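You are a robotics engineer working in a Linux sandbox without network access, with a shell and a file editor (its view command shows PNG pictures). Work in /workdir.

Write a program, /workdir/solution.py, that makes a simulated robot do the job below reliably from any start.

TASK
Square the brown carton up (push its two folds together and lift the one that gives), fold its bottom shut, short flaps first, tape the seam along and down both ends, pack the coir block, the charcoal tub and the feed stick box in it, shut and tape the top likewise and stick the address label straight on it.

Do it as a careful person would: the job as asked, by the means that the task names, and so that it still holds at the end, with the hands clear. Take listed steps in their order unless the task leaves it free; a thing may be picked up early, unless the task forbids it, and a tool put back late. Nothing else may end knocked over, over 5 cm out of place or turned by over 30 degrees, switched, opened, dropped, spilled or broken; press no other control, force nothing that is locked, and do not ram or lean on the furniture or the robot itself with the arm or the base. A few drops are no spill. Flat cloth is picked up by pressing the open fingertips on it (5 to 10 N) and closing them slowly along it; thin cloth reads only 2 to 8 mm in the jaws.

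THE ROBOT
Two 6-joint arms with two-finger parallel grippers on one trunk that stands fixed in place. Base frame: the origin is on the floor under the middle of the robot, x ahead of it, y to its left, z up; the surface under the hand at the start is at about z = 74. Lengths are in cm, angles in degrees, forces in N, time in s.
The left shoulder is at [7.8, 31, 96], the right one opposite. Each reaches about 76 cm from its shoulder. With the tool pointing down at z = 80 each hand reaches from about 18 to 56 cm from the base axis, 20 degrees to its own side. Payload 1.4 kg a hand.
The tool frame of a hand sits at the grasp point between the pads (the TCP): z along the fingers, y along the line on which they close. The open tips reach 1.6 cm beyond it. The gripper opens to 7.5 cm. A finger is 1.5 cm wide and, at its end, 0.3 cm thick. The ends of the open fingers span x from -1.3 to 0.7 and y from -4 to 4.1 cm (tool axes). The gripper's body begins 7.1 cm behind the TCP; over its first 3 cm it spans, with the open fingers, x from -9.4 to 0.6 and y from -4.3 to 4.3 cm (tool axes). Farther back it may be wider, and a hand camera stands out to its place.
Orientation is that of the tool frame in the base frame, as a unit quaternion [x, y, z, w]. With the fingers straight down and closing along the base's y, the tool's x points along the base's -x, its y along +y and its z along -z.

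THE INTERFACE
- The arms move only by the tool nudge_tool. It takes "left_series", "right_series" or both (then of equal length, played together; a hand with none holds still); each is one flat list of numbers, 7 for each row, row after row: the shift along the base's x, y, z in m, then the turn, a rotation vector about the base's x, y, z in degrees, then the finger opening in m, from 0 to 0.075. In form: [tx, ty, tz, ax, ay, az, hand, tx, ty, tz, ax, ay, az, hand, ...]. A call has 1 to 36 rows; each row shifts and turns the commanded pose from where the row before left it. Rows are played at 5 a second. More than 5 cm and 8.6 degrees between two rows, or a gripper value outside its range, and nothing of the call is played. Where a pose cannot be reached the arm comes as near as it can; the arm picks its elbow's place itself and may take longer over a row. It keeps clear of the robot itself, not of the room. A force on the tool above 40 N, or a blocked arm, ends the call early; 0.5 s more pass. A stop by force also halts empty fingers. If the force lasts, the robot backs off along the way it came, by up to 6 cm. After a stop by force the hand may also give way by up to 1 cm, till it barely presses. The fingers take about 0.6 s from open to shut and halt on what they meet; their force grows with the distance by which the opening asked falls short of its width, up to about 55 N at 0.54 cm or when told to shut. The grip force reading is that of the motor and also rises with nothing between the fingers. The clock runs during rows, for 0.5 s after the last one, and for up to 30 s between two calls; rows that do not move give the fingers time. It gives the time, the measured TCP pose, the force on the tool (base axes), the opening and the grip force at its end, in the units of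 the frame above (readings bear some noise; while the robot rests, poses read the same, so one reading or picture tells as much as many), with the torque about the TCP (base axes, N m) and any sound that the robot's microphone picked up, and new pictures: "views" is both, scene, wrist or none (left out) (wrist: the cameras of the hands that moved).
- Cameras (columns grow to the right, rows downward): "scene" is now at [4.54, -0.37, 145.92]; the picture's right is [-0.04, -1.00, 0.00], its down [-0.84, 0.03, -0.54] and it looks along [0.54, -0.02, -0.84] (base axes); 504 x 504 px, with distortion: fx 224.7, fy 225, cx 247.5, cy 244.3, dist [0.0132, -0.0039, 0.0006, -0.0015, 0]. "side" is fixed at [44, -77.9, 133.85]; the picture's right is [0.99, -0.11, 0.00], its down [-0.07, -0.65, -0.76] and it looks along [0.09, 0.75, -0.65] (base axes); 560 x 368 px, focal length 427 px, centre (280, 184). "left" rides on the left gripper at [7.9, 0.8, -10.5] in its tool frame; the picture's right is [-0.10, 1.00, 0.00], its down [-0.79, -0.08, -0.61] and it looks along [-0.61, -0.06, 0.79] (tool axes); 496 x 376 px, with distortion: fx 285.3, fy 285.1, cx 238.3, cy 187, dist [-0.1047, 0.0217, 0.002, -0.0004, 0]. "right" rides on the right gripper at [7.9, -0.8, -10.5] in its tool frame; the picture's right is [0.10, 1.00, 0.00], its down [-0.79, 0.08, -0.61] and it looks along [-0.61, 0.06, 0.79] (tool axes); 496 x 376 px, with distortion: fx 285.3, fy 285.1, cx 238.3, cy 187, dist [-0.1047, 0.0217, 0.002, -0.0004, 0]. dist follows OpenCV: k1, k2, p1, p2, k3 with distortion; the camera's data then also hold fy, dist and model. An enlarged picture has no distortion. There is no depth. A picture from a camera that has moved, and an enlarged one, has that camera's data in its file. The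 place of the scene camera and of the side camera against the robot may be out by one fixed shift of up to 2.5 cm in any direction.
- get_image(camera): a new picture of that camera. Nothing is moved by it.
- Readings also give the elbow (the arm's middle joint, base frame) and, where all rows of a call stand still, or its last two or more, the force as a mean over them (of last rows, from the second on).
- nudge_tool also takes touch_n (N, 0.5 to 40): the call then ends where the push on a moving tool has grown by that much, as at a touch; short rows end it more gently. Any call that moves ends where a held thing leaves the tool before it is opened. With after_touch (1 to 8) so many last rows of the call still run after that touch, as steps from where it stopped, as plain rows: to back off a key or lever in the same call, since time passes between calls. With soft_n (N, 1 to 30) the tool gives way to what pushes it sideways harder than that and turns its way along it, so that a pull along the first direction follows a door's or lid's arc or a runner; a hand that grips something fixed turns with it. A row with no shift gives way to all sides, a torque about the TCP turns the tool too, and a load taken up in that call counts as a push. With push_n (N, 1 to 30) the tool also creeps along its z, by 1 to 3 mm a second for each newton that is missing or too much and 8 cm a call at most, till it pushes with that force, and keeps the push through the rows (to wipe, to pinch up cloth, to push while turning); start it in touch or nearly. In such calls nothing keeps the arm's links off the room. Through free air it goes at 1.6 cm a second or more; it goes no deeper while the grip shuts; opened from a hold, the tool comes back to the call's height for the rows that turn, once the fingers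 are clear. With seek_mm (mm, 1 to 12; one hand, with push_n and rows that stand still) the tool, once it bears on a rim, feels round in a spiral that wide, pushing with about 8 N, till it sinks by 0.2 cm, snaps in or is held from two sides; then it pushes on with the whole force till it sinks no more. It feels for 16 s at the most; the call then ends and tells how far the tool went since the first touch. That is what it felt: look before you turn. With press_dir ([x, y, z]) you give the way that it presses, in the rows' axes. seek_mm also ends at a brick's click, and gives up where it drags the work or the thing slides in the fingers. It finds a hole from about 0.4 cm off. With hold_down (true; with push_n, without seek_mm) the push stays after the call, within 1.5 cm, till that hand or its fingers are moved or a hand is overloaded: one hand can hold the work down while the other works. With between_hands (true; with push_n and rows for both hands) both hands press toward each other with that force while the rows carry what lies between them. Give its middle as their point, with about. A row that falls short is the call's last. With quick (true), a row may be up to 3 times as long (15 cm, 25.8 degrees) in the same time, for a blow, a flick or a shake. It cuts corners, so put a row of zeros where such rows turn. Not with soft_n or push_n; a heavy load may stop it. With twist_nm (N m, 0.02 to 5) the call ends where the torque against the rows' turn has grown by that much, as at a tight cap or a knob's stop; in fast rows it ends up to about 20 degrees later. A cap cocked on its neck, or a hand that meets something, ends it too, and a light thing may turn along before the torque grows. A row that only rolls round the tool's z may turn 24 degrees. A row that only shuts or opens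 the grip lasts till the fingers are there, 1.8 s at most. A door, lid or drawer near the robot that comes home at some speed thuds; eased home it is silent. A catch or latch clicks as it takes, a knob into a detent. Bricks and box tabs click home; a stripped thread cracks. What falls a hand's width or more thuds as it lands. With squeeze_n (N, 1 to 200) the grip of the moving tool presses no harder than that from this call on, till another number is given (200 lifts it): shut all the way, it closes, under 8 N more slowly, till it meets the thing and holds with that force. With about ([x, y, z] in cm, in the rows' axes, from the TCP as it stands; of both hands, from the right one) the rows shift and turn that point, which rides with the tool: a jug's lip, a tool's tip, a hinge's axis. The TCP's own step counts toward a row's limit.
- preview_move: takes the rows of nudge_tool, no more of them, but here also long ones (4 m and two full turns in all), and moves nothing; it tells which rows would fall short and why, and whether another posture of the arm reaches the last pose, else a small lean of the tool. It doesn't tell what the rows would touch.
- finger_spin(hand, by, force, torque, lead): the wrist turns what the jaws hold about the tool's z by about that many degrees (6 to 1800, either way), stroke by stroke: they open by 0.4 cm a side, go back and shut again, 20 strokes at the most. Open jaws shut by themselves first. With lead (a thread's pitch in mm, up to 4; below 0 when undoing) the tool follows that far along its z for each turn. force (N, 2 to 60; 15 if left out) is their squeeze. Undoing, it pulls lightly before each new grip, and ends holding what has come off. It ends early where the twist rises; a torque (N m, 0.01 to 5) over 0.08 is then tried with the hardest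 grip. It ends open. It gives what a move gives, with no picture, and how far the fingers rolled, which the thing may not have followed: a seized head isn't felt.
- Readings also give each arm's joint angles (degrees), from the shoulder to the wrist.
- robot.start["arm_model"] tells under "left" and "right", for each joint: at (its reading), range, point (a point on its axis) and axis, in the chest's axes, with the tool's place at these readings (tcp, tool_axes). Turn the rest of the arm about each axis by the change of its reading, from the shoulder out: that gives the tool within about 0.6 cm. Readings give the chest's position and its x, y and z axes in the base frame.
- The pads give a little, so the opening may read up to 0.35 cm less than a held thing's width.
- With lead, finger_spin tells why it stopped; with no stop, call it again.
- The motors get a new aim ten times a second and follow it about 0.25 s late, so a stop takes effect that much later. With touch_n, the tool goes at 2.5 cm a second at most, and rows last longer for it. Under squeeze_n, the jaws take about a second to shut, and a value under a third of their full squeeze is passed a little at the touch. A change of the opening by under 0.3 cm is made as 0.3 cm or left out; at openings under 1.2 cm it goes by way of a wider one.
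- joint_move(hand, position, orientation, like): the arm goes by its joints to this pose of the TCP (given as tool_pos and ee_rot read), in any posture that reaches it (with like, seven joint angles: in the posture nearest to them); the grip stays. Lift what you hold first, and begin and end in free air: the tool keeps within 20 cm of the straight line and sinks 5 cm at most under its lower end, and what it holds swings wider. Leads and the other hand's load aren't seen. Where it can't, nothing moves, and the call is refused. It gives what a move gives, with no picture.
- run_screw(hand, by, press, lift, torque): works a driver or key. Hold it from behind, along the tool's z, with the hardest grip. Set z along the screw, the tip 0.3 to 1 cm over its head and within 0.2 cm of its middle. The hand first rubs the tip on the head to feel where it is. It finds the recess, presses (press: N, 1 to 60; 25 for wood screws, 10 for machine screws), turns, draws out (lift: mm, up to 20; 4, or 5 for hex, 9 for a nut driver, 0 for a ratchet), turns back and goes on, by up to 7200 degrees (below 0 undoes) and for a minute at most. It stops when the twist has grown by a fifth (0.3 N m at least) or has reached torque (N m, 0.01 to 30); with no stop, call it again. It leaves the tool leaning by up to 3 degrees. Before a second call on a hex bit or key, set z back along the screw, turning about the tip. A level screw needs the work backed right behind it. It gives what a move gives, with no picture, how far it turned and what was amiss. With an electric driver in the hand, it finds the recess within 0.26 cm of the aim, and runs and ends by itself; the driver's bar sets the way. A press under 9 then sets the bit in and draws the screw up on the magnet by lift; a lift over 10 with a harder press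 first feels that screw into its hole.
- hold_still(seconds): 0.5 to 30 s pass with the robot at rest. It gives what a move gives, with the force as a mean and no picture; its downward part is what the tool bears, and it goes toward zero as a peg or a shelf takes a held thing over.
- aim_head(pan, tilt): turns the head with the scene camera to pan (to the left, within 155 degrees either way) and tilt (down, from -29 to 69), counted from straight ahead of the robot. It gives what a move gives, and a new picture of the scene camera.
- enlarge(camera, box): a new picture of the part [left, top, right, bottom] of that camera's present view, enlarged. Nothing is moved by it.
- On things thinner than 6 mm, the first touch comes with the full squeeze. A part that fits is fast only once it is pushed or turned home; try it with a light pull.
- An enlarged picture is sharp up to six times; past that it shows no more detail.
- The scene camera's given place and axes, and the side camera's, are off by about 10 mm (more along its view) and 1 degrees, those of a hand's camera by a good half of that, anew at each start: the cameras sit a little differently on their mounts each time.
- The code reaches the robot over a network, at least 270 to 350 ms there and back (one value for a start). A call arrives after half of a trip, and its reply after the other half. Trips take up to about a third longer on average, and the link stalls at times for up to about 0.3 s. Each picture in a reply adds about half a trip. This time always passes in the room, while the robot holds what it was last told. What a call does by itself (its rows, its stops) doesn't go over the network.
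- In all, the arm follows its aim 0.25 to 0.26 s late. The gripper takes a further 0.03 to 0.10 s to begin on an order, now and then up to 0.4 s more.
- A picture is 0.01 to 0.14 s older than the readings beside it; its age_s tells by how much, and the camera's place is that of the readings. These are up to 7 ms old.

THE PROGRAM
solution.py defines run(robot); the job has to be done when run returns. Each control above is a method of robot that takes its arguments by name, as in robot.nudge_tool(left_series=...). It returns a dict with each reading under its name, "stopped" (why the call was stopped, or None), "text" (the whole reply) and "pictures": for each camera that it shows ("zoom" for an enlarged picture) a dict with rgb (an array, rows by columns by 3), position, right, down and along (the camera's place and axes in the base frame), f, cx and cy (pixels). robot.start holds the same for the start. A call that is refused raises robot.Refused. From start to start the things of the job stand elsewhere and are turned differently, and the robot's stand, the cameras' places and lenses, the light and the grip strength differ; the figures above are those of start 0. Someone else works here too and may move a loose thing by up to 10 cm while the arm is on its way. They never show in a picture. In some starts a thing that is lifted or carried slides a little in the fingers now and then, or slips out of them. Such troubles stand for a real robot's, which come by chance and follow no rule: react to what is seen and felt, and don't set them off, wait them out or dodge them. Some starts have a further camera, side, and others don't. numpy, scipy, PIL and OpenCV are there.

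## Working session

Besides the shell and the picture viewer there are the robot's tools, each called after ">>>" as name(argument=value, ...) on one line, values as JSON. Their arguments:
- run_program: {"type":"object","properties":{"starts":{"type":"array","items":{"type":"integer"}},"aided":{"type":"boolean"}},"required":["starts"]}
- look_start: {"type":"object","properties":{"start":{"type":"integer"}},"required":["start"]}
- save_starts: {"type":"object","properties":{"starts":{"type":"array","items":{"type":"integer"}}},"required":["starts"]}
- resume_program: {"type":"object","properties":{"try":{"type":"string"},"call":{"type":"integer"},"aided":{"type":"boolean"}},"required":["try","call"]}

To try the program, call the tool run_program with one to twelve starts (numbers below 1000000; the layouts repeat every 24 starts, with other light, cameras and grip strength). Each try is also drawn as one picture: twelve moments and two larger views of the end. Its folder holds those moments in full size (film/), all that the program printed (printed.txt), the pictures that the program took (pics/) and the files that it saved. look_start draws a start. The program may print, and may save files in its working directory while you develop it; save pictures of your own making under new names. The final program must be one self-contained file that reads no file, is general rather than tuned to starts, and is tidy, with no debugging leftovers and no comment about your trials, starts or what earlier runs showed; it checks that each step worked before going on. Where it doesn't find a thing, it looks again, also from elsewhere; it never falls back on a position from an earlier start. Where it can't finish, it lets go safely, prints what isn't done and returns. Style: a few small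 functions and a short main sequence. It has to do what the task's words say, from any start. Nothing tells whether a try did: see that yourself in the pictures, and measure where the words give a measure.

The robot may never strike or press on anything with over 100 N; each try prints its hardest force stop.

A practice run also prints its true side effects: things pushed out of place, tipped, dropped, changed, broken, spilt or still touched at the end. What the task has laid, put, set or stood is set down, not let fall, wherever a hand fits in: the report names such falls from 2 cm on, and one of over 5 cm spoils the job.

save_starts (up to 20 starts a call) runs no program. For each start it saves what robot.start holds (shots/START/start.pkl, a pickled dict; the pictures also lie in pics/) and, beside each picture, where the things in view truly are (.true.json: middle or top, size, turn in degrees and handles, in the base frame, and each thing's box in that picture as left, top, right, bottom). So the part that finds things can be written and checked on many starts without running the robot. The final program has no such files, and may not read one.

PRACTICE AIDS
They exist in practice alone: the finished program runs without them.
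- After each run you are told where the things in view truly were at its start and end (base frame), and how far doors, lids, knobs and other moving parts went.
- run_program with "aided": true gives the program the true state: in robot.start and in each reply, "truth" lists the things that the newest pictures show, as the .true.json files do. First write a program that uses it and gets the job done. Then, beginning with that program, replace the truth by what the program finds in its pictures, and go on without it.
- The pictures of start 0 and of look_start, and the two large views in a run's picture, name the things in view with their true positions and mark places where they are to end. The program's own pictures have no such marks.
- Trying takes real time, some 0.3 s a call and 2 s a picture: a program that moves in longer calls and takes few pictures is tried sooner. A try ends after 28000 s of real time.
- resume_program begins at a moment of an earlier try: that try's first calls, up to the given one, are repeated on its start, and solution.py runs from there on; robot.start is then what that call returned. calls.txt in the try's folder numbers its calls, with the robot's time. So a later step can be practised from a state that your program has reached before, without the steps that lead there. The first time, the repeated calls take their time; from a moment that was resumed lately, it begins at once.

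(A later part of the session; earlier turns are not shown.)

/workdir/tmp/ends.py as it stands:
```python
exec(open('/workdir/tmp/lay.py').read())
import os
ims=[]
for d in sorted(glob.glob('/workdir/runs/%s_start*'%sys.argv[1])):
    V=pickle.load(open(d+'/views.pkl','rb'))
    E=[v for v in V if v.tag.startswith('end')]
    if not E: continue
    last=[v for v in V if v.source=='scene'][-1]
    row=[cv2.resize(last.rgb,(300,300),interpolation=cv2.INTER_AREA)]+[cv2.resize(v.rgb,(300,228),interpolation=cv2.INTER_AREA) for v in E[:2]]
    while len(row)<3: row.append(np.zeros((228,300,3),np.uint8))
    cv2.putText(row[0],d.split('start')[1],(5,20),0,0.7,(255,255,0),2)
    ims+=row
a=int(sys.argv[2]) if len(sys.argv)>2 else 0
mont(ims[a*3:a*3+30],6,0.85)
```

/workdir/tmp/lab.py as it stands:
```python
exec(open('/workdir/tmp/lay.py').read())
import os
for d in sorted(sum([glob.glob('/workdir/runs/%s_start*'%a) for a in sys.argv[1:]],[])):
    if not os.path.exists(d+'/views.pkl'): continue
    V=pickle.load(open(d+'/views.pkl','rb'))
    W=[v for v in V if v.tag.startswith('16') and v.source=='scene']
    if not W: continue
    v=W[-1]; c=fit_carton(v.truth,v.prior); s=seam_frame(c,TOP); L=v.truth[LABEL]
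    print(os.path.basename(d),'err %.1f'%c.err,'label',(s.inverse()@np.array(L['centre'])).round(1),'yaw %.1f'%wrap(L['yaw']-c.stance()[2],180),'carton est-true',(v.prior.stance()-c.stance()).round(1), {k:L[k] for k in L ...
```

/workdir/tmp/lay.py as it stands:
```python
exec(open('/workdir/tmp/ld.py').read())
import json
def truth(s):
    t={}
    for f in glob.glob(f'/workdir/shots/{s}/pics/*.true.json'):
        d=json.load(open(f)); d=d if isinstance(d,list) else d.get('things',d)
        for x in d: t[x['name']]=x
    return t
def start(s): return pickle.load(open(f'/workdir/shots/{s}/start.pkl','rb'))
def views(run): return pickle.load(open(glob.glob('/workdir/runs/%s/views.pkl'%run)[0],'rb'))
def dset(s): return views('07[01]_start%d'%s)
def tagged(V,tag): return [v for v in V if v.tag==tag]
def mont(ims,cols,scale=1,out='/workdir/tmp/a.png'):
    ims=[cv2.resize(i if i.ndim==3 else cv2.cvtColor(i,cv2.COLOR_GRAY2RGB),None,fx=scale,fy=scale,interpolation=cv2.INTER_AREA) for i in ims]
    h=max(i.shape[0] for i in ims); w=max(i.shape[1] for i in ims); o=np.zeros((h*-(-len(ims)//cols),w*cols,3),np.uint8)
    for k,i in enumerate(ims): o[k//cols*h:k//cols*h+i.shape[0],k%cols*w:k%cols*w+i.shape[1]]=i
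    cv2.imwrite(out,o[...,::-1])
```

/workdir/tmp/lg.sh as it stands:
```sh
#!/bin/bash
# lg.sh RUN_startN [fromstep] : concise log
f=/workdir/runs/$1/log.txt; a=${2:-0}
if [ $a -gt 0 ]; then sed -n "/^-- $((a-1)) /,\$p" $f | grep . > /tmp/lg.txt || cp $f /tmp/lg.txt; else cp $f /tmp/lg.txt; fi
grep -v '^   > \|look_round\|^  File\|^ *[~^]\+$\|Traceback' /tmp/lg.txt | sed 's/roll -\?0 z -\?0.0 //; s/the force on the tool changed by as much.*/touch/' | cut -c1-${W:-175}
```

```bash
cd /workdir; cat src/i_turn.py
```

```text
# ---------------------------------------------------------------- turning the carton over

def flap_grip(carton, flap, depth, along, skew, side):
    """The tool pose that pinches a flap at this depth from its crease, coming in its plane at a skew."""
    return carton.flap(*flap) @ Pose((depth, along, CARD / 2), tool_axes(-heading(skew), side * heading(skew + 90)))


def lying_place(job, place):
    return vec(max(49, job.edge + 15.5), place[1] + 3, 25)


def taping_place(place):
    """The carton turned further on the spot, so that the left hand can hold it out of the right arm's way."""
    return vec(*place[:2], min(36, 45.5 + place[1] / 2))


def working_place(job):
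    """Where the carton is to stand (x, y, yaw): with its seam in the gun's reach and room round it."""
    things, square = job.space.boxes(["carton", "table"]), Carton(Pose(), 90)

    def rooms(place):
        for stance in (place, taping_place(place)):
            yield things.gaps(square.moved(*stance, 90).balls()).min()
        yield things.gaps(square.moved(*lying_place(job, place), 180).balls()).min() + 3
    places = product(np.arange(max(43, job.edge + 13), 50.6, 1.5), range(-25, -14, 2), [28])
    return vec(*job.space.best(places, rooms, "make room for the carton",
                               lambda place: (place[0] + abs(place[1] + 21 - 0.4 * (place[0] - 43))) / 3, 8, -1))


def packing_place(job):
    """The working place, or one further right if that leaves too little room to take the goods."""
    goods = Boxes([box for name in SIZES for box in job.space.things[name]])
    gap = goods.gaps(Carton(Pose(), 90).moved(*job.place, 270).balls()).min()
    return job.place - Y * (7.5 - gap) * (gap < 4)


def stand_up(job, goal):
    """Raises the lying carton by its upper long flap until it stands on its top at goal (x, y, yaw)."""
    rig, space, carton, flap = job.rig, job.space, job.carton, ("back", BOTTOM)
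    start = carton.stance()
    far = ((carton.corners() - carton.middle()) @ heading(start[2])).max()

    def pivoted(tip, lift, bend):
        middle = vec(*goal[:2], 0) + heading(goal[2]) * (7.8 * sin(tip) - far * cos(tip) - 7.8)
        return vec(*middle[:2], goal[2], tip, lift, bend)
    path = [carton.moved(*state[:5]).changed(flaps={flap: state[5]}) for state in (
        *np.linspace(vec(*start, 0, -25), pivoted(62, 0.7, -12), 8),
        pivoted(70, 0.3, -13), pivoted(80, 0, -13), pivoted(90, 0.1, -14), pivoted(90, 0, -4))]
    keys = [(path[k], job.around(path[k])) for k in (11, 0, 4, 7)]
    grip = lambda state, o: flap_grip(state, flap, 5.6, *o[1:])
    entry = lambda o: Pose(grip(carton, o).pos, grip(path[0], o).axes)
    before = lambda o: drawn_back(entry(o), 3) + carton.flap(*flap).axes[:, 0] * 4
    after = lambda o: drawn_back(grip(path[-1], o), 3) + Z * 4

    def rooms(o):
        yield space.room(o[0], before(o), space.boxes(), 5)
        yield space.room(o[0], after(o), keys[0][1], 3)
        for state, boxes in keys:
            yield space.room(o[0], grip(state, o), boxes, 0.3, touch=(grip(state, o).pos, 7))
    options = product(SIDE, range(-8, 9, 4), range(-70, 71, 10), (1, -1))
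    choice = space.best(options, rooms, "stand the carton up", lambda o: abs(o[1]) / 10 + abs(o[2]) / 100)
    hand = choice[0]
    job.park(other_hand(hand))
    space.travel(hand, before(choice), width=5)
    rig.move({hand: entry(choice)}, speed=1.5, rest=1)
    confirm_carton(job)
    rig.move({hand: grip(path[0], choice)}, speed=0.5, grip=SHUT)
    job.pinch(hand)
    rig.move({hand: [grip(state, choice) for state in path[1:8]]}, speed=1.5)
    rig.move({hand: [grip(state, choice) for state in path[8:]]}, speed=0.8, rest=2)
    rig.set_grip(hand, 3)
    rig.move({hand: after(choice)}, speed=1.5)
    job.expect(path[-1])


def walk(job, states, hinge, most_roll):
    """Two fingertips take the carton by its end walls like a hinge and lead it through sixteen states.

    Their corners give a better hold than their flat edge does.
    """
    rig, space, force = job.rig, job.space, 12 if job.taped else 5
    path = [job.carton.moved(*state) for state in states]
    keys = [(k, job.around(path[k])) for k in (0, 15, 7, 4, 11)]

    def pose(hand, axes, k, gap=0):
        state, rolled = path[k], min(states[k][3] - states[0][3], most_roll)
        out = state.pose.axes[:, 1] * SIDE[hand]
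        point = state.pose @ hinge + out * (LENGTH / 2 + CARD + gap)
        return touching(point, rot(Z, states[k][2]) @ rot(Y, rolled) @ axes, out)
    turns = {}
    for hand, side in SIDE.items():
        rooms = lambda axes: (space.room(hand, pose(hand, axes, k, gap), boxes, SHUT,
                                         touch=(pose(hand, axes, k) @ TIP, 6)) for gap in (0, 2.5) for k, boxes in keys)
        turns[hand] = space.best(tips_first(tool_turns(75, 15, -Y * side), Y * side), rooms, "clamp the carton",
                                 lambda axes: 2 + 2 * side * axes[1, 2] + 2 * (-side * axes[1, 0] > 0.75), least=-0.1)

    def clamp(steps, force, gap=0, **options):
        rig.move({hand: [job.press(hand, pose(hand, turns[hand], k, gap), -path[k].pose.axes[:, 1] * side * force)
                         for k in steps] for hand, side in SIDE.items()}, **options)
    for hand in SIDE:
        space.travel(hand, pose(hand, turns[hand], 0, 2.5), width=SHUT)
    confirm_carton(job)
    clamp([0], 0, speed=0.8)
    clamp([0], force, speed=0.6, rest=1)
    clamp(range(1, 11), force, speed=2.5)
    clamp(range(11, 16), min(force, 8), speed=1.2, rest=1)
    clamp([15], 0, speed=0.6)
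    clamp([15], 0, 2.5, speed=1)
    job.expect(path[-1])


def tip_over(job, goal):
    """Walks the carton over its far edge to goal (x, y, yaw)."""
    carton, start = job.carton, job.carton.stance()
    rest = 90 * round(start[3] / 90)
    hinge, balance = {90: (vec(-3.2, 0, 3.8), 37), 180: (vec(3.3, 0, 5.9), 42)}[rest]
    far, high = ((carton.corners() - carton.middle()) @ heading(start[2])).max(), carton.middle()[2] - TABLE

    def pivoted(tip, short=0.0):
        middle = vec(*goal[:2], 0) + heading(goal[2]) * (high * sin(tip) - far * cos(tip) - high - short)
        return vec(*middle[:2], goal[2], rest + tip, np.interp(tip - balance, (-5, 0, 12), (1.2, 1.2, 0)))
    walk(job, [*np.linspace(vec(*start, 0), pivoted(balance - 4, 3), 8), pivoted(balance, 1.5),
               *(pivoted(tip) for tip in np.linspace(balance + 6, 90, 7))], hinge, balance)


def shift_to(job, goal, distance, turn):
    """Slides the standing carton to goal (x, y, yaw), unless it is within this distance and turn of it."""
    start = job.carton.stance()
    if norm(start[:2] - goal[:2]) > distance or abs(start[2] - goal[2]) > turn:
        walk(job, np.linspace(vec(*start, 0), vec(*goal, start[3], 0), 16), vec(-1, 0, 7.8), 0)
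        see_carton(job)


def turn_to(job, tip):
    """Turns the carton on until it is tipped by this much: 90 is bottom up, 270 upright."""
    for attempt in range(5):
        now = 90 * round(job.carton.stance()[3] / 90)
        if now == tip:
            return
        if not 0 <= now < tip:
            break
        if now == 0:
            square_up(job)
            job.place = working_place(job)
            job.bay = packing_place(job)
            stand_up(job, job.place)
        else:
            tip_over(job, lying_place(job, job.place) if now == 90 else job.bay)
        see_carton(job)
    raise Failed("the carton does not stand the right way up")
```

```bash
cd /workdir; cat src/j_flaps.py
```

```text
# ---------------------------------------------------------------- folding the flaps

def crease(job, flap, angles):
    """Pinches one flap and bends it to the first of these angles that the hand can follow it to."""
    rig, space, carton = job.rig, job.space, job.carton
    start, sprung = carton.flaps[flap], lambda angle: max(0, 0.52 * angle)
    alongs, skews = ((9.5, 8, 5, 0), range(-90, 91, 10)) if flap[0] in LONG else ((4, 2, 0, -2), range(-40, 41, 10))
    at = lambda angle: carton.changed(flaps={flap: angle})
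    grip = lambda o, angle: flap_grip(at(angle), flap, 6, o[2] * np.sign(o[3]), *o[3:])
    itself, others = Boxes([carton.panels()[flap]]), job.around(carton, without=[flap])

    def rooms(o):
        for angle in np.linspace(o[1], start, 8):
            yield space.room(o[0], grip(o, angle), others, 0.3, touch=(grip(o, angle).pos, 2.5))
        yield itself.gaps(carried(grip(o, start), PALM)).min()
        yield itself.gaps(carried(drawn_back(grip(o, start), 4.5), hand_balls(SHUT))).min() + 1
        for angle, back in product((start, sprung(o[1])), (4.5, 2)):
            yield space.room(o[0], drawn_back(grip(o, angle), back), others, 3) + 0.5
    choice = space.best(product(SIDE, angles, alongs, skews, (1, -1)), rooms, "fold a flap",
                        lambda o: (angles[0] - o[1]) / 20 + abs(o[3]) / 150, enough=1.5)
    hand, most = choice[:2]
    job.park(other_hand(hand))
    space.travel(hand, drawn_back(grip(choice, start), 4.5), width=3)
    confirm_carton(job)
    rig.move({hand: grip(choice, start)}, speed=1.5)
    job.pinch(hand)
    rig.move({hand: [grip(choice, angle) for angle in np.linspace(start, most, 9)[1:]]}, speed=1.2, rest=2)
    rig.move({hand: [grip(choice, angle) for angle in np.linspace(most, sprung(most), 4)[1:]]}, speed=1.2)
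    rig.set_grip(hand, 2)
    rig.move({hand: drawn_back(grip(choice, sprung(most)), 4.5)}, speed=1.5)
    job.expect(at(sprung(most) - 1))
    see_carton(job)


def push_flaps(job, walls, end):
    """Both hands push two facing flaps in at once, so that the carton stays where it is."""
    rig, space, carton = job.rig, job.space, job.carton
    if walls == LONG:
        walls = sorted(LONG, key=lambda wall: -carton.wall(wall).axes[0, 2])
    aside, most, force = (0, 108, 0) if walls == SHORT else (1.3, 95, 9)
    spots = list(product((6, 5), (0, -3, 3))) if walls == SHORT else [(5.3, 0)]
    flaps = {hand: (wall, end) for hand, wall in zip(SIDE, walls)}
    at = lambda angle: carton.changed(flaps={flap: angle for flap in flaps.values()})
    start, turns = min(carton.flaps[flap] for flap in flaps.values()), {}

    def tip(hand, angle, turn, gap=0):
        axes, (depth, across) = turn
        point = carton.flap(*flaps[hand], angle) @ vec(depth, 0, CARD + 0.25 + gap)
        return placed(point + carton.pose.axes @ vec(0, SIDE[hand] * aside, across), axes, TIP)
    for hand in ("right", "left"):
        fence = Pose(carton.middle(), carton.pose.axes) @ Pose(-Y * SIDE[hand] * 10), vec(30, 10, 15)
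        keys = [(angle, job.around(at(angle), more=[fence])) for angle in np.linspace(most - 8, start - 15, 6)]
        rooms = lambda turn: (space.room(hand, tip(hand, angle, turn), boxes, SHUT,
                                         touch=(tip(hand, angle, turn) @ TIP, 4)) for angle, boxes in keys)
        turns[hand] = space.best(product(tool_turns(80, 10), spots), rooms, "push a flap in",
                                 lambda turn: 1 + turn[0][2, 2] + (abs(turn[1][1]) - turn[1][0]) / 8, 1.5, -0.2)
        spots = [turns[hand][1]]
    for hand in SIDE:
        space.travel(hand, tip(hand, start - 15, turns[hand], 0.4), width=SHUT)
    confirm_carton(job)
    push = lambda hand, angle: job.press(hand, tip(hand, angle, turns[hand]), carton.flap(*flaps[hand], angle).axes[:, 2]
                                         * np.interp(angle, (start, most), (0, -force)))
    rig.move({hand: [push(hand, angle) for angle in np.linspace(start - 10, most, 15)] for hand in SIDE}, speed=0.8, rest=4)
    rig.move({hand: [tip(hand, angle, turns[hand]) for angle in np.linspace(most, 30, 6)] for hand in SIDE}, speed=1.5)
    job.expect(at(0.6 * most - 11))
    see_carton(job)


def overbend(job, flap):
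    """Squeezes a short flap down against its own wall, so that it springs back to about level."""
    rig, space, carton = job.rig, job.space, job.carton
    up, out = carton.pose.axes[:, 0] * flap[1], carton.wall(flap[0]).axes[:, 2]
    across, depth, span, most = cross(up, out), 3.3, 5.3, 146

    def way(o):
        """Down with the outer fingertip well clear of the wall, then in until it is beside it."""
        _, tilt, lean, side, along = o
        axes = rot(across, lean) @ rot(out, tilt) @ tool_axes(-up, across * side)
        inner = TIP - Y * np.sign(axes[:, 1] @ out) * span / cos(lean) / 2
        passed = span * sin(lean) / cos(lean) - 1
        return [placed(carton.flap(*flap).pos + across * along - out * inward + up * height, axes, inner)
                for inward, height in (*zip(repeat(3.5), np.linspace(4.5, passed, 4)), (4.1, -1.6), (4.7, -depth))]
    others = job.around(carton, without=[flap, flap[0]])
    choice = space.best(product(SIDE, range(-40, 41, 8), range(0, 26, 5), (1, -1), (-4, -2, 0, 2, 4)),
                        lambda o: (space.room(o[0], pose, others, span) for pose in way(o)[::-1]),
                        "overbend a short flap", lambda o: abs(o[1]) / 80 + o[2] / 30 + abs(o[4]) / 10, enough=1.5)
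    hand, lean, poses = choice[0], choice[2], way(choice)
    job.park(other_hand(hand))
    space.travel(hand, poses[0], width=span / cos(lean))
    confirm_carton(job)
    if not rig.feel(hand, poses, 0.8, 18):
        raise Failed("the fingers did not get past the wall's edge")
    rig.set_grip(hand, ((depth * sin(180 - most) + CARD) / cos(180 - most) + CARD) / cos(lean), rest=4, squeeze_n=16)
    rig.wait(15)
    rig.set_grip(hand, span / cos(lean), squeeze_n=200)
    rig.move({hand: poses[::-1]}, speed=1.5)
    job.expect(carton.changed(flaps={flap: 90}))
    see_carton(job)


def fold_short_flaps(job, end):
    turn_to(job, 180 + 90 * end)
    flaps = [(wall, end) for wall in SHORT]
    least = lambda: min(job.carton.flaps[flap] for flap in flaps)
    for flap in flaps:
        if job.carton.flaps[flap] < 12:
            shift_to(job, job.place, 3.5, 10)
            crease(job, flap, (55, 50, 45, 40))
    if least() < 38:
        shift_to(job, job.place, 3.5, 6)
        push_flaps(job, SHORT, end)
    for flap in flaps * 2:
        if 38 <= job.carton.flaps[flap] < 78:
            overbend(job, flap)
    if least() < 70:
        raise Failed("a short flap stands too high")


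def fold_long_flaps(job, end):
    turn_to(job, 180 + 90 * end)
    shift_to(job, job.place, 3.5, 10)
    flaps = [(wall, end) for wall in LONG]
    least = lambda: min(job.carton.flaps[flap] for flap in flaps)
    for flap in flaps:
        if job.carton.flaps[flap] < 22:
            crease(job, flap, (82, 78, 74, 70))
    if 22 <= least() < 38:
        push_flaps(job, LONG, end)
    if least() < 34:
        raise Failed("a long flap stands too high")
```

```bash
cd /workdir; cat src/e_plan.py; cat src/y_main.py; cat tmp/sub.py
```

```text
# ---------------------------------------------------------------- keeping clear of things

FINGER = np.array([(x, y, z, r) for xs, y, z, r in (
    ((0.45, -0.15), 0.1, 1.38, 0.22), ((0.35, -0.9), 0.15, 0.5, 0.33), ((0.3, -0.9, -2.1), 0.25, -0.6, 0.4),
    ((0.15, -1.6, -3.3), 0.45, -2, 0.55), ((-0.1, -2.6, -5), 0.8, -3.5, 0.8),
    ((-0.4, -3, -5.5, -8.2), 1.2, -5.2, 1.15)) for x in xs])
PALM = np.array([(x, y, -7.25, 1.15) for x in (-0.2, -3.1, -6, -8.9) for y in (-2.9, 0, 2.9)]
                + [(-4.4, 0, -10.5, 3.1), (-4.4, 0, -13.5, 3.1), (1, 0, -11, 1.6), (4.5, 0, -11.5, 1.6),
                   (8.2, -1.3, -11.8, 2), (8.2, 1.3, -11.8, 2)])
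LINK_RADII = vec(3.3, 3.3, 3.3, 4.1, 4.1, 4.3, 4, 4, 4, 4, 5, 4, 4, 4)
STAND = [(Pose((-3, 0, 70)), vec(17, 45, 19.3)), (Pose((0, 0, 120)), vec(5, 5, 32))]


def carried(pose, balls):
    return np.column_stack([pose @ balls[:, :3], balls[:, 3]])


def hand_balls(width):
    finger = FINGER + (0, width / 2, 0, 0)
    return np.vstack([finger, finger * (1, -1, 1, 1), PALM])


def link_balls(arm, q):
    shoulder, elbow, joint, centre, _ = arm_links(arm.hand, q + arm.offsets)
    motor = unit(cross(centre - joint, heading(q[0] + 90)))
    points = [centre + 6 * motor, centre + 3.5 * motor, (centre + joint) / 2 + 4.5 * motor, centre, (centre + joint) / 2,
              *np.linspace(joint, elbow, 6), *np.linspace(elbow, shoulder, 6)[1:4]]
    return np.column_stack([arm.base @ points, LINK_RADII])


def ball_gap(these, those):
    apart = np.linalg.norm(these[:, None, :3] - those[None, :, :3], axis=2)
    return (apart - these[:, 3:] - those[:, 3]).min()


class Boxes:
    """Obstacles, each a pose and its half sizes."""

    def __init__(self, boxes):
        self.pos = np.array([pose.pos for pose, _ in boxes])[:, None]
        self.axes = np.array([pose.axes for pose, _ in boxes])
        self.half = np.array([half for _, half in boxes])[:, None]

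    def gaps(self, balls):
        out = abs((balls[:, :3] - self.pos) @ self.axes) - self.half
        return (np.linalg.norm(np.maximum(out, 0), axis=2) + np.minimum(out.max(2), 0)).min(0) - balls[:, 3]


def tool_turns(max_tilt=90, step=15, about=-Z):
    """Tool axes that point within max_tilt of a direction, with the camera on every side."""
    frame = tool_axes(about, X if abs(about[0]) < 0.9 else Z)
    return [frame @ rot(heading(side), tilt) @ rot(Z, roll)
            for tilt in np.arange(0, max_tilt + 1, step)
            for side in np.linspace(0, 360, max(1, round(360 * sin(tilt) / step)), endpoint=False)
            for roll in np.arange(0, 360, 1.5 * step)]


def stopovers(first, last):
    """Joint angles to try on the way from one posture to another: none, then the arm raised, then any nearby."""
    inside = lambda q: np.clip(q, JOINT_LOW + 10, JOINT_HIGH - 10)
    yield first
    for lift in (10, 20, 30, 42):
        for q in (first, last):
            yield inside(q + vec(0, -1, 0, 1, 0, 0) * min(lift, q[1] + 15))
    random = np.random.default_rng(0)
    for attempt in range(500):
        spread = vec(12, 12, 12, 18, 18, 18) * min(0.4 + attempt / 50, 2.5)
        yield inside(first + (last - first) * random.uniform(-0.1, 1.1) + spread * random.normal(size=6) - (0, 12, 0, -8, 0, 0))


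class Space:
    """Knows what stands in the room, rates hand poses by the room they leave and finds ways between them."""

    def __init__(self, rig):
        self.rig, self.stand = rig, Boxes(STAND)
        self.things = {"table": [(Pose((90, 0, TABLE - 20)), vec(80, 120, 20))]}
        self.loads = {hand: np.zeros((0, 4)) for hand in SIDE}
        self.variety, self.random = 0, np.random.default_rng(0)

    def boxes(self, without=(), more=()):
        return Boxes([box for name, boxes in self.things.items() if name not in without for box in boxes] + list(more))

    def balls(self, hand, pose=None, width=None, q=None, load=True):
        pose = pose or self.rig.aim(hand)
        width = self.rig.width(hand) if width is None else width
        q = self.rig.arms[hand].joints(pose)[0] if q is None else q
        return np.vstack([carried(pose, np.vstack([hand_balls(width), self.loads[hand][:None if load else 0]])),
                          link_balls(self.rig.arms[hand], q)])

    def other(self, hand):
        return self.balls("left" if hand == "right" else "right")

    def room(self, hand, pose, boxes, width=None, other=None, touch=None):
        """The least of the pose's margins, in cm; touch = (point, radius) marks the part that is meant to touch."""
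        q, margin = self.rig.arms[hand].joints(pose)
        if margin < 0:
            return margin / 5
        balls = self.balls(hand, pose, width, q)
        gaps = boxes.gaps(balls)
        if touch is not None:
            gaps += 3 * np.clip(1.5 - np.linalg.norm(balls[:, :3] - touch[0], axis=1) / touch[1], 0, 1)
        apart = 9 if other is None else ball_gap(balls, other) - 1.5
        return min(margin / 5, gaps.min(), self.stand.gaps(balls[:-2]).min() - 1.5, apart)

    def best(self, options, rooms, what, cost=lambda option: 0, enough=2.0, least=0.2):
        """The option with the most room for its cost, give or take `variety`; rooms(option) yields its margins."""
        chosen, top = None, -np.inf
        priced = [(cost(option) + self.variety * self.random.random(), option) for option in options]
        for price, option in sorted(priced, key=lambda pair: pair[0]):
            room = enough
            if enough - price <= top:
                break
            for margin in rooms(option):
                room = min(room, margin)
                if room < least or room - price <= top:
                    break
            else:
                chosen, top = option, room - price
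        if chosen is None:
            raise NoWay("found no way to " + what)
        return chosen

    def way(self, hand, goal, width=None):
        """A free way by the joints from where the hand is to the goal."""
        arm, start, boxes, other = self.rig.arms[hand], self.rig.aim(hand), self.boxes(), self.other(hand)
        room = lambda pose: self.room(hand, pose, boxes, width, other)
        ends = [(pose, room(pose)) for pose in (start, goal)]

        def leg(a, b):
            poses = [arm.pose_at(q) for q in np.linspace(a, b, int(abs(b - a).max() / 4) + 2)[1:]]
            needed = lambda pose: min(1.8, *(at - 0.15 + 0.12 * norm(pose.pos - end.pos) for end, at in ends))
            return poses if all(room(pose) >= needed(pose) for pose in poses[::-1]) else None

        first, last = arm.joints(start)[0], arm.joints(goal)[0]
        trees = [[(first, [])], [(last, [])]]
        for middle in stopovers(first, last):
            links = []
            for tree in trees:
                q, path = min(tree, key=lambda node: norm(node[0] - middle))
                links.append(leg(q, middle))
                if links[-1]:
                    tree.append((middle, path + links[-1]))
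            if all(links):
                return trees[0][-1][1] + trees[1][-1][1][-2::-1] + [goal]
        raise Failed("found no free way for the %s hand" % hand)

    def travel(self, hand, goal, width=None, speed=4.5, rest=0, slack=2.0):
        """Takes the hand to within slack of the goal; its opening changes on the way, where there is the most room."""
        before = self.rig.width(hand)
        way = self.way(hand, goal, before if width is None else max(before, width))
        legs = [(way, width, rest)]
        if width is not None and abs(width - before) > 0.5:
            boxes = self.boxes()
            rooms = [min(4, boxes.gaps(self.balls(hand, pose)).min()) for pose in [self.rig.aim(hand)] + way[:-1]]
            split = int(np.argmax(rooms))
            legs = [(way[:split], None, 0), (way[split:], width, rest)]
        for poses, grip, rows in legs:
            if poses:
                self.rig.move({hand: poses}, speed=speed, grip=grip, rest=rows)
        if self.rig.pose(hand).gap(goal)[0] > slack and norm(self.rig.force(hand)) < 12:
            self.rig.sent[hand] = self.rig.read(hand)
            self.rig.move({hand: goal}, rest=rest)
        if self.rig.pose(hand).gap(goal)[0] > 3:
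            raise Failed("the %s hand did not get where it was sent" % hand)

    def withdraw(self, hand):
        """Takes a hand out of a tight place, upwards or back along its fingers, whichever is freer."""
        start, boxes, ways = self.rig.pose(hand), self.boxes(), []
        room = lambda pose: self.room(hand, pose, boxes)
        for direction in (Z, -start.axes[:, 2], unit(Z - start.axes[:, 2])):
            ways.append([start])
            while room(ways[-1][-1]) < 2 and len(ways[-1]) < 14 and self.rig.arms[hand].joints(ways[-1][-1])[1] > 3:
                ways[-1].append(ways[-1][-1] + direction * 1.5)
        self.rig.move({hand: max(ways, key=lambda way: sum(min(0.3, room(pose)) - 0.4 for pose in way) + room(way[-1]))}, speed=1.5)


# ---------------------------------------------------------------- the job

def back_off(job):
    """After a step has failed: frees the hands, sets down what they hold and looks at the carton again."""
    rig = job.rig
    for hand in SIDE:
        name, grip = job.held.get(hand, (None, None))
        if name in KINDS and rig.set_grip(hand, SHUT, rest=3) < 1:
            lost = (rig.pose(hand) @ grip.inverse()).towards(job.places[name], 0.5)
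            job.put(name, level(*lost.pos[:2], bearing(lost.axes[:, 0])))
            let_go(job, hand, 3)
        elif name is None and rig.width(hand) < 7:
            let_go(job, hand, min(OPEN, rig.width(hand) + 1.5))
        with suppress(Failed):  # a move stops where card comes out from between the fingers
            job.space.withdraw(hand)
        job.space.withdraw(hand)
    if any(name == GUN for name, _ in job.held.values()):
        leave_gun(job, job.places[GUN])
    job.park()
    if job.carton and job.seen.angle < 12 and job.carton.angle < 12:
        see_flat(job)
    elif job.carton:
        see_carton(job)
    for hand in [hand for hand, (name, _) in job.held.items() if name in SIZES]:
        put_aside(job, hand)


def attempt(job, step, *arguments):
    """Does a step; after a trouble it backs off and tries anew, in time in other ways. Tells whether it got done."""
    for number in range(9):
        job.space.variety = 0.3 * max(0, number - 1)
        try:
            if number:
                back_off(job)
            step(job, *arguments)
            return True
        except (Failed, job.rig.robot.Refused, ValueError) as trouble:
            print("Trouble: %s." % trouble)
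    return False


STEPS = [("find the things", get_to_know),
         ("lay the tape gun ready", lay_gun_ready),
         ("square the carton up", square_up),
         ("stand it bottom up", turn_to, 90),
         ("fold the bottom's short flaps", fold_short_flaps, BOTTOM),
         ("fold the bottom's long flaps", fold_long_flaps, BOTTOM),
         ("tape the bottom", tape_seam, BOTTOM),
         ("turn the carton upright", turn_to, 270),
         ("pack the coir block", pack, COIR, 1),
         ("pack the feed stick box", pack, FEED, -1),
         ("pack the charcoal tub", pack, TUB, 1),
         ("fold the top's short flaps", fold_short_flaps, TOP),
         ("fold the top's long flaps", fold_long_flaps, TOP),
         ("tape the top", tape_seam, TOP),
         ("put the tape gun back", put_gun_back),
         ("lay the label on", lay_label),
         ("press the label on", press_label)]


def give_up(job):
    """Sets down whatever is still held, frees the hands and puts the gun back, as far as that can be done."""
    rig = job.rig
    with suppress(Failed, rig.robot.Refused):
        back_off(job)
    for hand in list(job.held):
        with suppress(Failed, rig.robot.Refused):
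            rig.feel(hand, [rig.aim(hand) + Z * (TABLE + 2 - rig.aim(hand).pos[2])], 1, 12)
            let_go(job, hand, OPEN)
            job.space.withdraw(hand)
    if GUN in job.turned:
        attempt(job, put_gun_back)


def run(robot):
    job = Job(robot)
    for number, (_, step, *arguments) in enumerate(STEPS):
        if not attempt(job, step, *arguments):
            give_up(job)
            print("Not done: %s." % "; ".join(what for what, *_ in STEPS[number:]))
            return
    print("The parcel is packed, taped and labelled.")
def sub(f,a,b):
    f='/workdir/src/'+f if '/' not in f else f
    s=open(f).read(); assert s.count(a)==1,(f,a,s.count(a)); open(f,'w').write(s.replace(a,b))
```

```bash
cd /workdir; python tmp/ends.py 093; python tmp/lab.py 093
```

```text
093_start115 err 0.1 label [ 3.7  0.  -0.1] yaw 0.0 carton est-true [ 0.1 -0.2  0.2 -0.1] {'tilt': 0, 'foot_top_z': [84.4, 84.5]}
093_start116 err 0.0 label [ 3.2 -0.  -0.1] yaw 0.3 carton est-true [ 0.1 -0.1 -0.3 -0.1] {'tilt': 0, 'foot_top_z': [84.4, 84.5]}
093_start118 err 0.1 label [ 2.7  0.3 -0.1] yaw 0.6 carton est-true [-0.3 -0.2 -0.6 -0.1] {'tilt': 0, 'foot_top_z': [84.4, 84.5]}
093_start119 err 0.0 label [2.3 0.5 0.2] yaw -1.1 carton est-true [-0.3 -0.   0.9 -0. ] {'tilt': 8, 'foot_top_z': [84.5, 85.2]}
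093_start120 err 0.0 label [ 3.2  0.3 -0.1] yaw 0.5 carton est-true [ 0.1 -0.1  0.7 -0. ] {'tilt': 0, 'foot_top_z': [84.4, 84.5]}
093_start121 err 0.0 label [ 2.8  0.2 -0.1] yaw 0.2 carton est-true [-0.  -0.1  0.1 -0.1] {'tilt': 0, 'foot_top_z': [84.4, 84.5]}
093_start122 err 9.0 label [ 2.3  0.1 -0.2] yaw 0.1 carton est-true [ 0.1 -0.2  0.   0. ] {'tilt': 0, 'foot_top_z': [84.5, 84.5]}
093_start123 err 0.0 label [ 3.5  0.5 -0.1] yaw -0.4 carton est-true [-0.1  0.  -0.1 -0.1] {'tilt': 0, 'foot_top_z': [84.5, 84.5]}
093_start124 err 0.1 label [ 2.9  0.4 -0.1] yaw 0.5 carton est-true [ 0.1 -0.1 -0.3 -0.1] {'tilt': 0, 'foot_top_z': [84.4, 84.5]}
093_start125 err 0.1 label [ 3.2  0.2 -0.1] yaw 0.3 carton est-true [-0.1  0.1  0.6 -0. ] {'tilt': 0, 'foot_top_z': [84.4, 84.5]}
093_start126 err 9.0 label [ 3.3  0.8 -0.2] yaw 2.0 carton est-true [-0.   0.1  0.   0. ] {'tilt': 0, 'foot_top_z': [84.4, 84.5]}
```

```bash
cd /workdir; cat src/m_label.py; cat tmp/ends.py | head -30; tmp/lg.sh 093_start119 15 | tail -30
```

```text
# ---------------------------------------------------------------- the address label
# The label's frame has x along it, away from the end that sticks out of the feeder.

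PEELED = "peeled label"
DROOP = np.array([(4.5 * k - 3, y, -0.7 * k * k, 1) for k in (0, 1, 2) for y in (-3, 3)])


def label_grip(pitch, side, skew):
    """The tool pose that pinches the label's near end by its faces."""
    return placed(X * (1.5 - LABEL_HALF[0]), rot(Z, skew) @ tool_axes(vec(cos(pitch), 0, -sin(pitch)), Y * side), Z * TIP[2])


def label_place(job):
    """Where the poster shows the label: along the middle of one long flap."""
    return seam_frame(job.carton, TOP) @ level(2.8, -0.4, -90, 0)


def way_down(place, grip):
    """The hand's poses that let the label's drooping end down on the top first, then the rest."""
    return [place @ (grip + vec(ahead, 0, height)) for ahead, height in ((1.5, 8), (1.5, 5.3), (0.7, 4), (0, 2.5), (-0.3, 0.9))]


def take_label(job):
    """The left hand draws the label off its feeder."""
    locate(job, LABEL)
    rig, space, boxes = job.rig, job.space, job.space.boxes()
    pose = lambda o: job.places[LABEL] @ label_grip(o[0], *o[2:])
    away = lambda o: pose(o) - job.places[LABEL].axes[:, 0] * 10 + Z * 6

    def rooms(o):
        yield space.room("left", pose(o), boxes, 3, touch=(pose(o) @ TIP, 5))
        yield min(space.room("left", at, boxes, 3) for at in (drawn_back(pose(o), 5.5), away(o)))
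        for at in way_down(label_place(job), label_grip(*o[1:])):
            yield space.room("left", at, boxes, 1.2, touch=(at @ TIP, 5))
    choice = space.best(product(range(0, 46, 5), (20, 24, 28), (1, -1), range(-30, 31, 10)), rooms, "take the label",
                        lambda o: (abs(o[0] - 10) + o[1] - 20 + abs(o[3])) / 30, 1.5)
    space.travel("left", drawn_back(pose(choice), 5.5), width=3, rest=2)
    confirm(job, rig.zoom(around_point(job.places[LABEL].pos, 12)), LABEL)
    rig.move({"left": [drawn_back(pose(choice), 4), pose(choice)]}, speed=1, rest=2)
    rig.set_grip("left", SHUT)
    rig.move({"left": away(choice)}, speed=0.6, rest=1)
    job.hold("left", PEELED, label_grip(*choice[1:]), DROOP)


def label_is_seen(job):
    place = label_place(job)
    view = job.rig.zoom(around_point(place.pos, 14))
    sight = Sight(view, job.hidden(view, place.pos, False))
    pixels = view.pixels(place @ [(x, y, 0) for x in np.arange(-4, 4.1, 0.5) for y in np.arange(-2.5, 2.6, 0.5)])
    return np.median(sample(np.maximum(sight.evidence["card"], sight.evidence["rust"]), pixels)) < 0


def fingertip_on_label(job, spots, other=None):
    """A function that gives the right hand's pose on a spot of the label, turned so that it has room on all of these."""
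    space, boxes, place = job.space, job.space.boxes(), label_place(job)
    pose = lambda spot, axes: touching(place @ vec(*spot, 0), axes, Z)
    rooms = lambda axes: (space.room("right", pose(spot, axes), boxes, SHUT, other, (pose(spot, axes) @ TIP, 6)) for spot in spots)
    axes = space.best(tool_turns(36, 12), rooms, "press the label on", lambda axes: 4 + 4 * axes[2, 2])
    space.travel("right", pose(spots[0], axes) + Z * 2, width=SHUT)
    lower = Z * (job.rig.touch("right", -Z, 3.5).pos - pose(spots[0], axes).pos)[2]
    return lambda spot, force, height=0: job.press("right", pose(spot, axes) + lower + Z * height, -Z * force)


def lay_label(job):
    """Lays the label on the top; the right fingertips hold it while the left ones slip out."""
    rig, place = job.rig, label_place(job)
    if "left" not in job.held and not label_is_seen(job):
        take_label(job)
    if "left" in job.held:
        way = way_down(place, job.held["left"][1])
        job.space.travel("left", way[0], speed=3, rest=2)
        confirm_carton(job)
        job.release("left")
        rig.move({"left": way[1:]}, speed=0.6, rest=1)
        fingertip = fingertip_on_label(job, [(2, 0)], job.space.other("right"))
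        rig.move({"right": fingertip((2, 0), 9)}, speed=0.6, rest=1)
        rig.set_grip("left", 1.2)
        rig.move({"left": [way[-1] + place.axes @ vec(-5, 0, 2), way[-1] + place.axes @ vec(-9, 0, 4.5)]}, speed=0.6)
        rig.move({"right": fingertip((2, 0), 0, 3)}, speed=1)
    see_carton(job)
    if not label_is_seen(job):
        raise Failed("the label is not on the carton")


def press_label(job):
    """Dabs the label down all over; wiping would drag the carton."""
    spots = list(product((0, -2.4, -4.8, 2.4, 4.8), (0, -2.9, 2.9)))
    fingertip = fingertip_on_label(job, spots)
    dabs = [fingertip(spot, *state) for spot in spots for state in ((0, 1.8), (9, 0), (9, 0), (0, 1.8))]
    job.rig.move({"right": [fingertip(spots[0], 0, 1.8)] + dabs + [dabs[-1] + Z * 2]}, speed=1.2)
    job.park()
    if not label_is_seen(job):
        raise Failed("the label is not on the carton")
exec(open('/workdir/tmp/lay.py').read())
import os
ims=[]
for d in sorted(glob.glob('/workdir/runs/%s_start*'%sys.argv[1])):
    V=pickle.load(open(d+'/views.pkl','rb'))
    E=[v for v in V if v.tag.startswith('end')]
    if not E: continue
    last=[v for v in V if v.source=='scene'][-1]
    row=[cv2.resize(last.rgb,(300,300),interpolation=cv2.INTER_AREA)]+[cv2.resize(v.rgb,(300,228),interpolation=cv2.INTER_AREA) for v in E[:2]]
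    while len(row)<3: row.append(np.zeros((228,300,3),np.uint8))
    cv2.putText(row[0],d.split('start')[1],(5,20),0,0.7,(255,255,0),2)
    ims+=row
a=int(sys.argv[2]) if len(sys.argv)>2 else 0
mont(ims[a*3:a*3+30],6,0.85)
-- 14 put the tape gun back done, call 633, t 2148, real 4630
    locate:1102  addres P(66.6,-1.9,81.5;4) err [-0.   0.2] 0
    confirm:1144  addres P(66.8,-2.0,81.5;4) err [0.2 0.1] -0
    saw C[ 47.6 -24.1  32.  270. ] ang 88 bb=90 fb=90 lb=90 rb=90 bt=90 ft=90 lt=90 rt=90 q0.83  err [-0.3 -0.   0.9 -0. ] ang +0 
-- 15 lay the label on done, call 657, t 2213, real 4803
-- 16 press the label on done, call 669, t 2279, real 4891
no look found no way to look
```

```bash
cd /workdir; python tmp/lab.py 089 090 091 092 2>/dev/null | grep -v "'tilt': 0" ; ls tmp/*.png
```

```text
tmp/015_start1.png
tmp/015_start15.png
tmp/a.png
tmp/b.png
```

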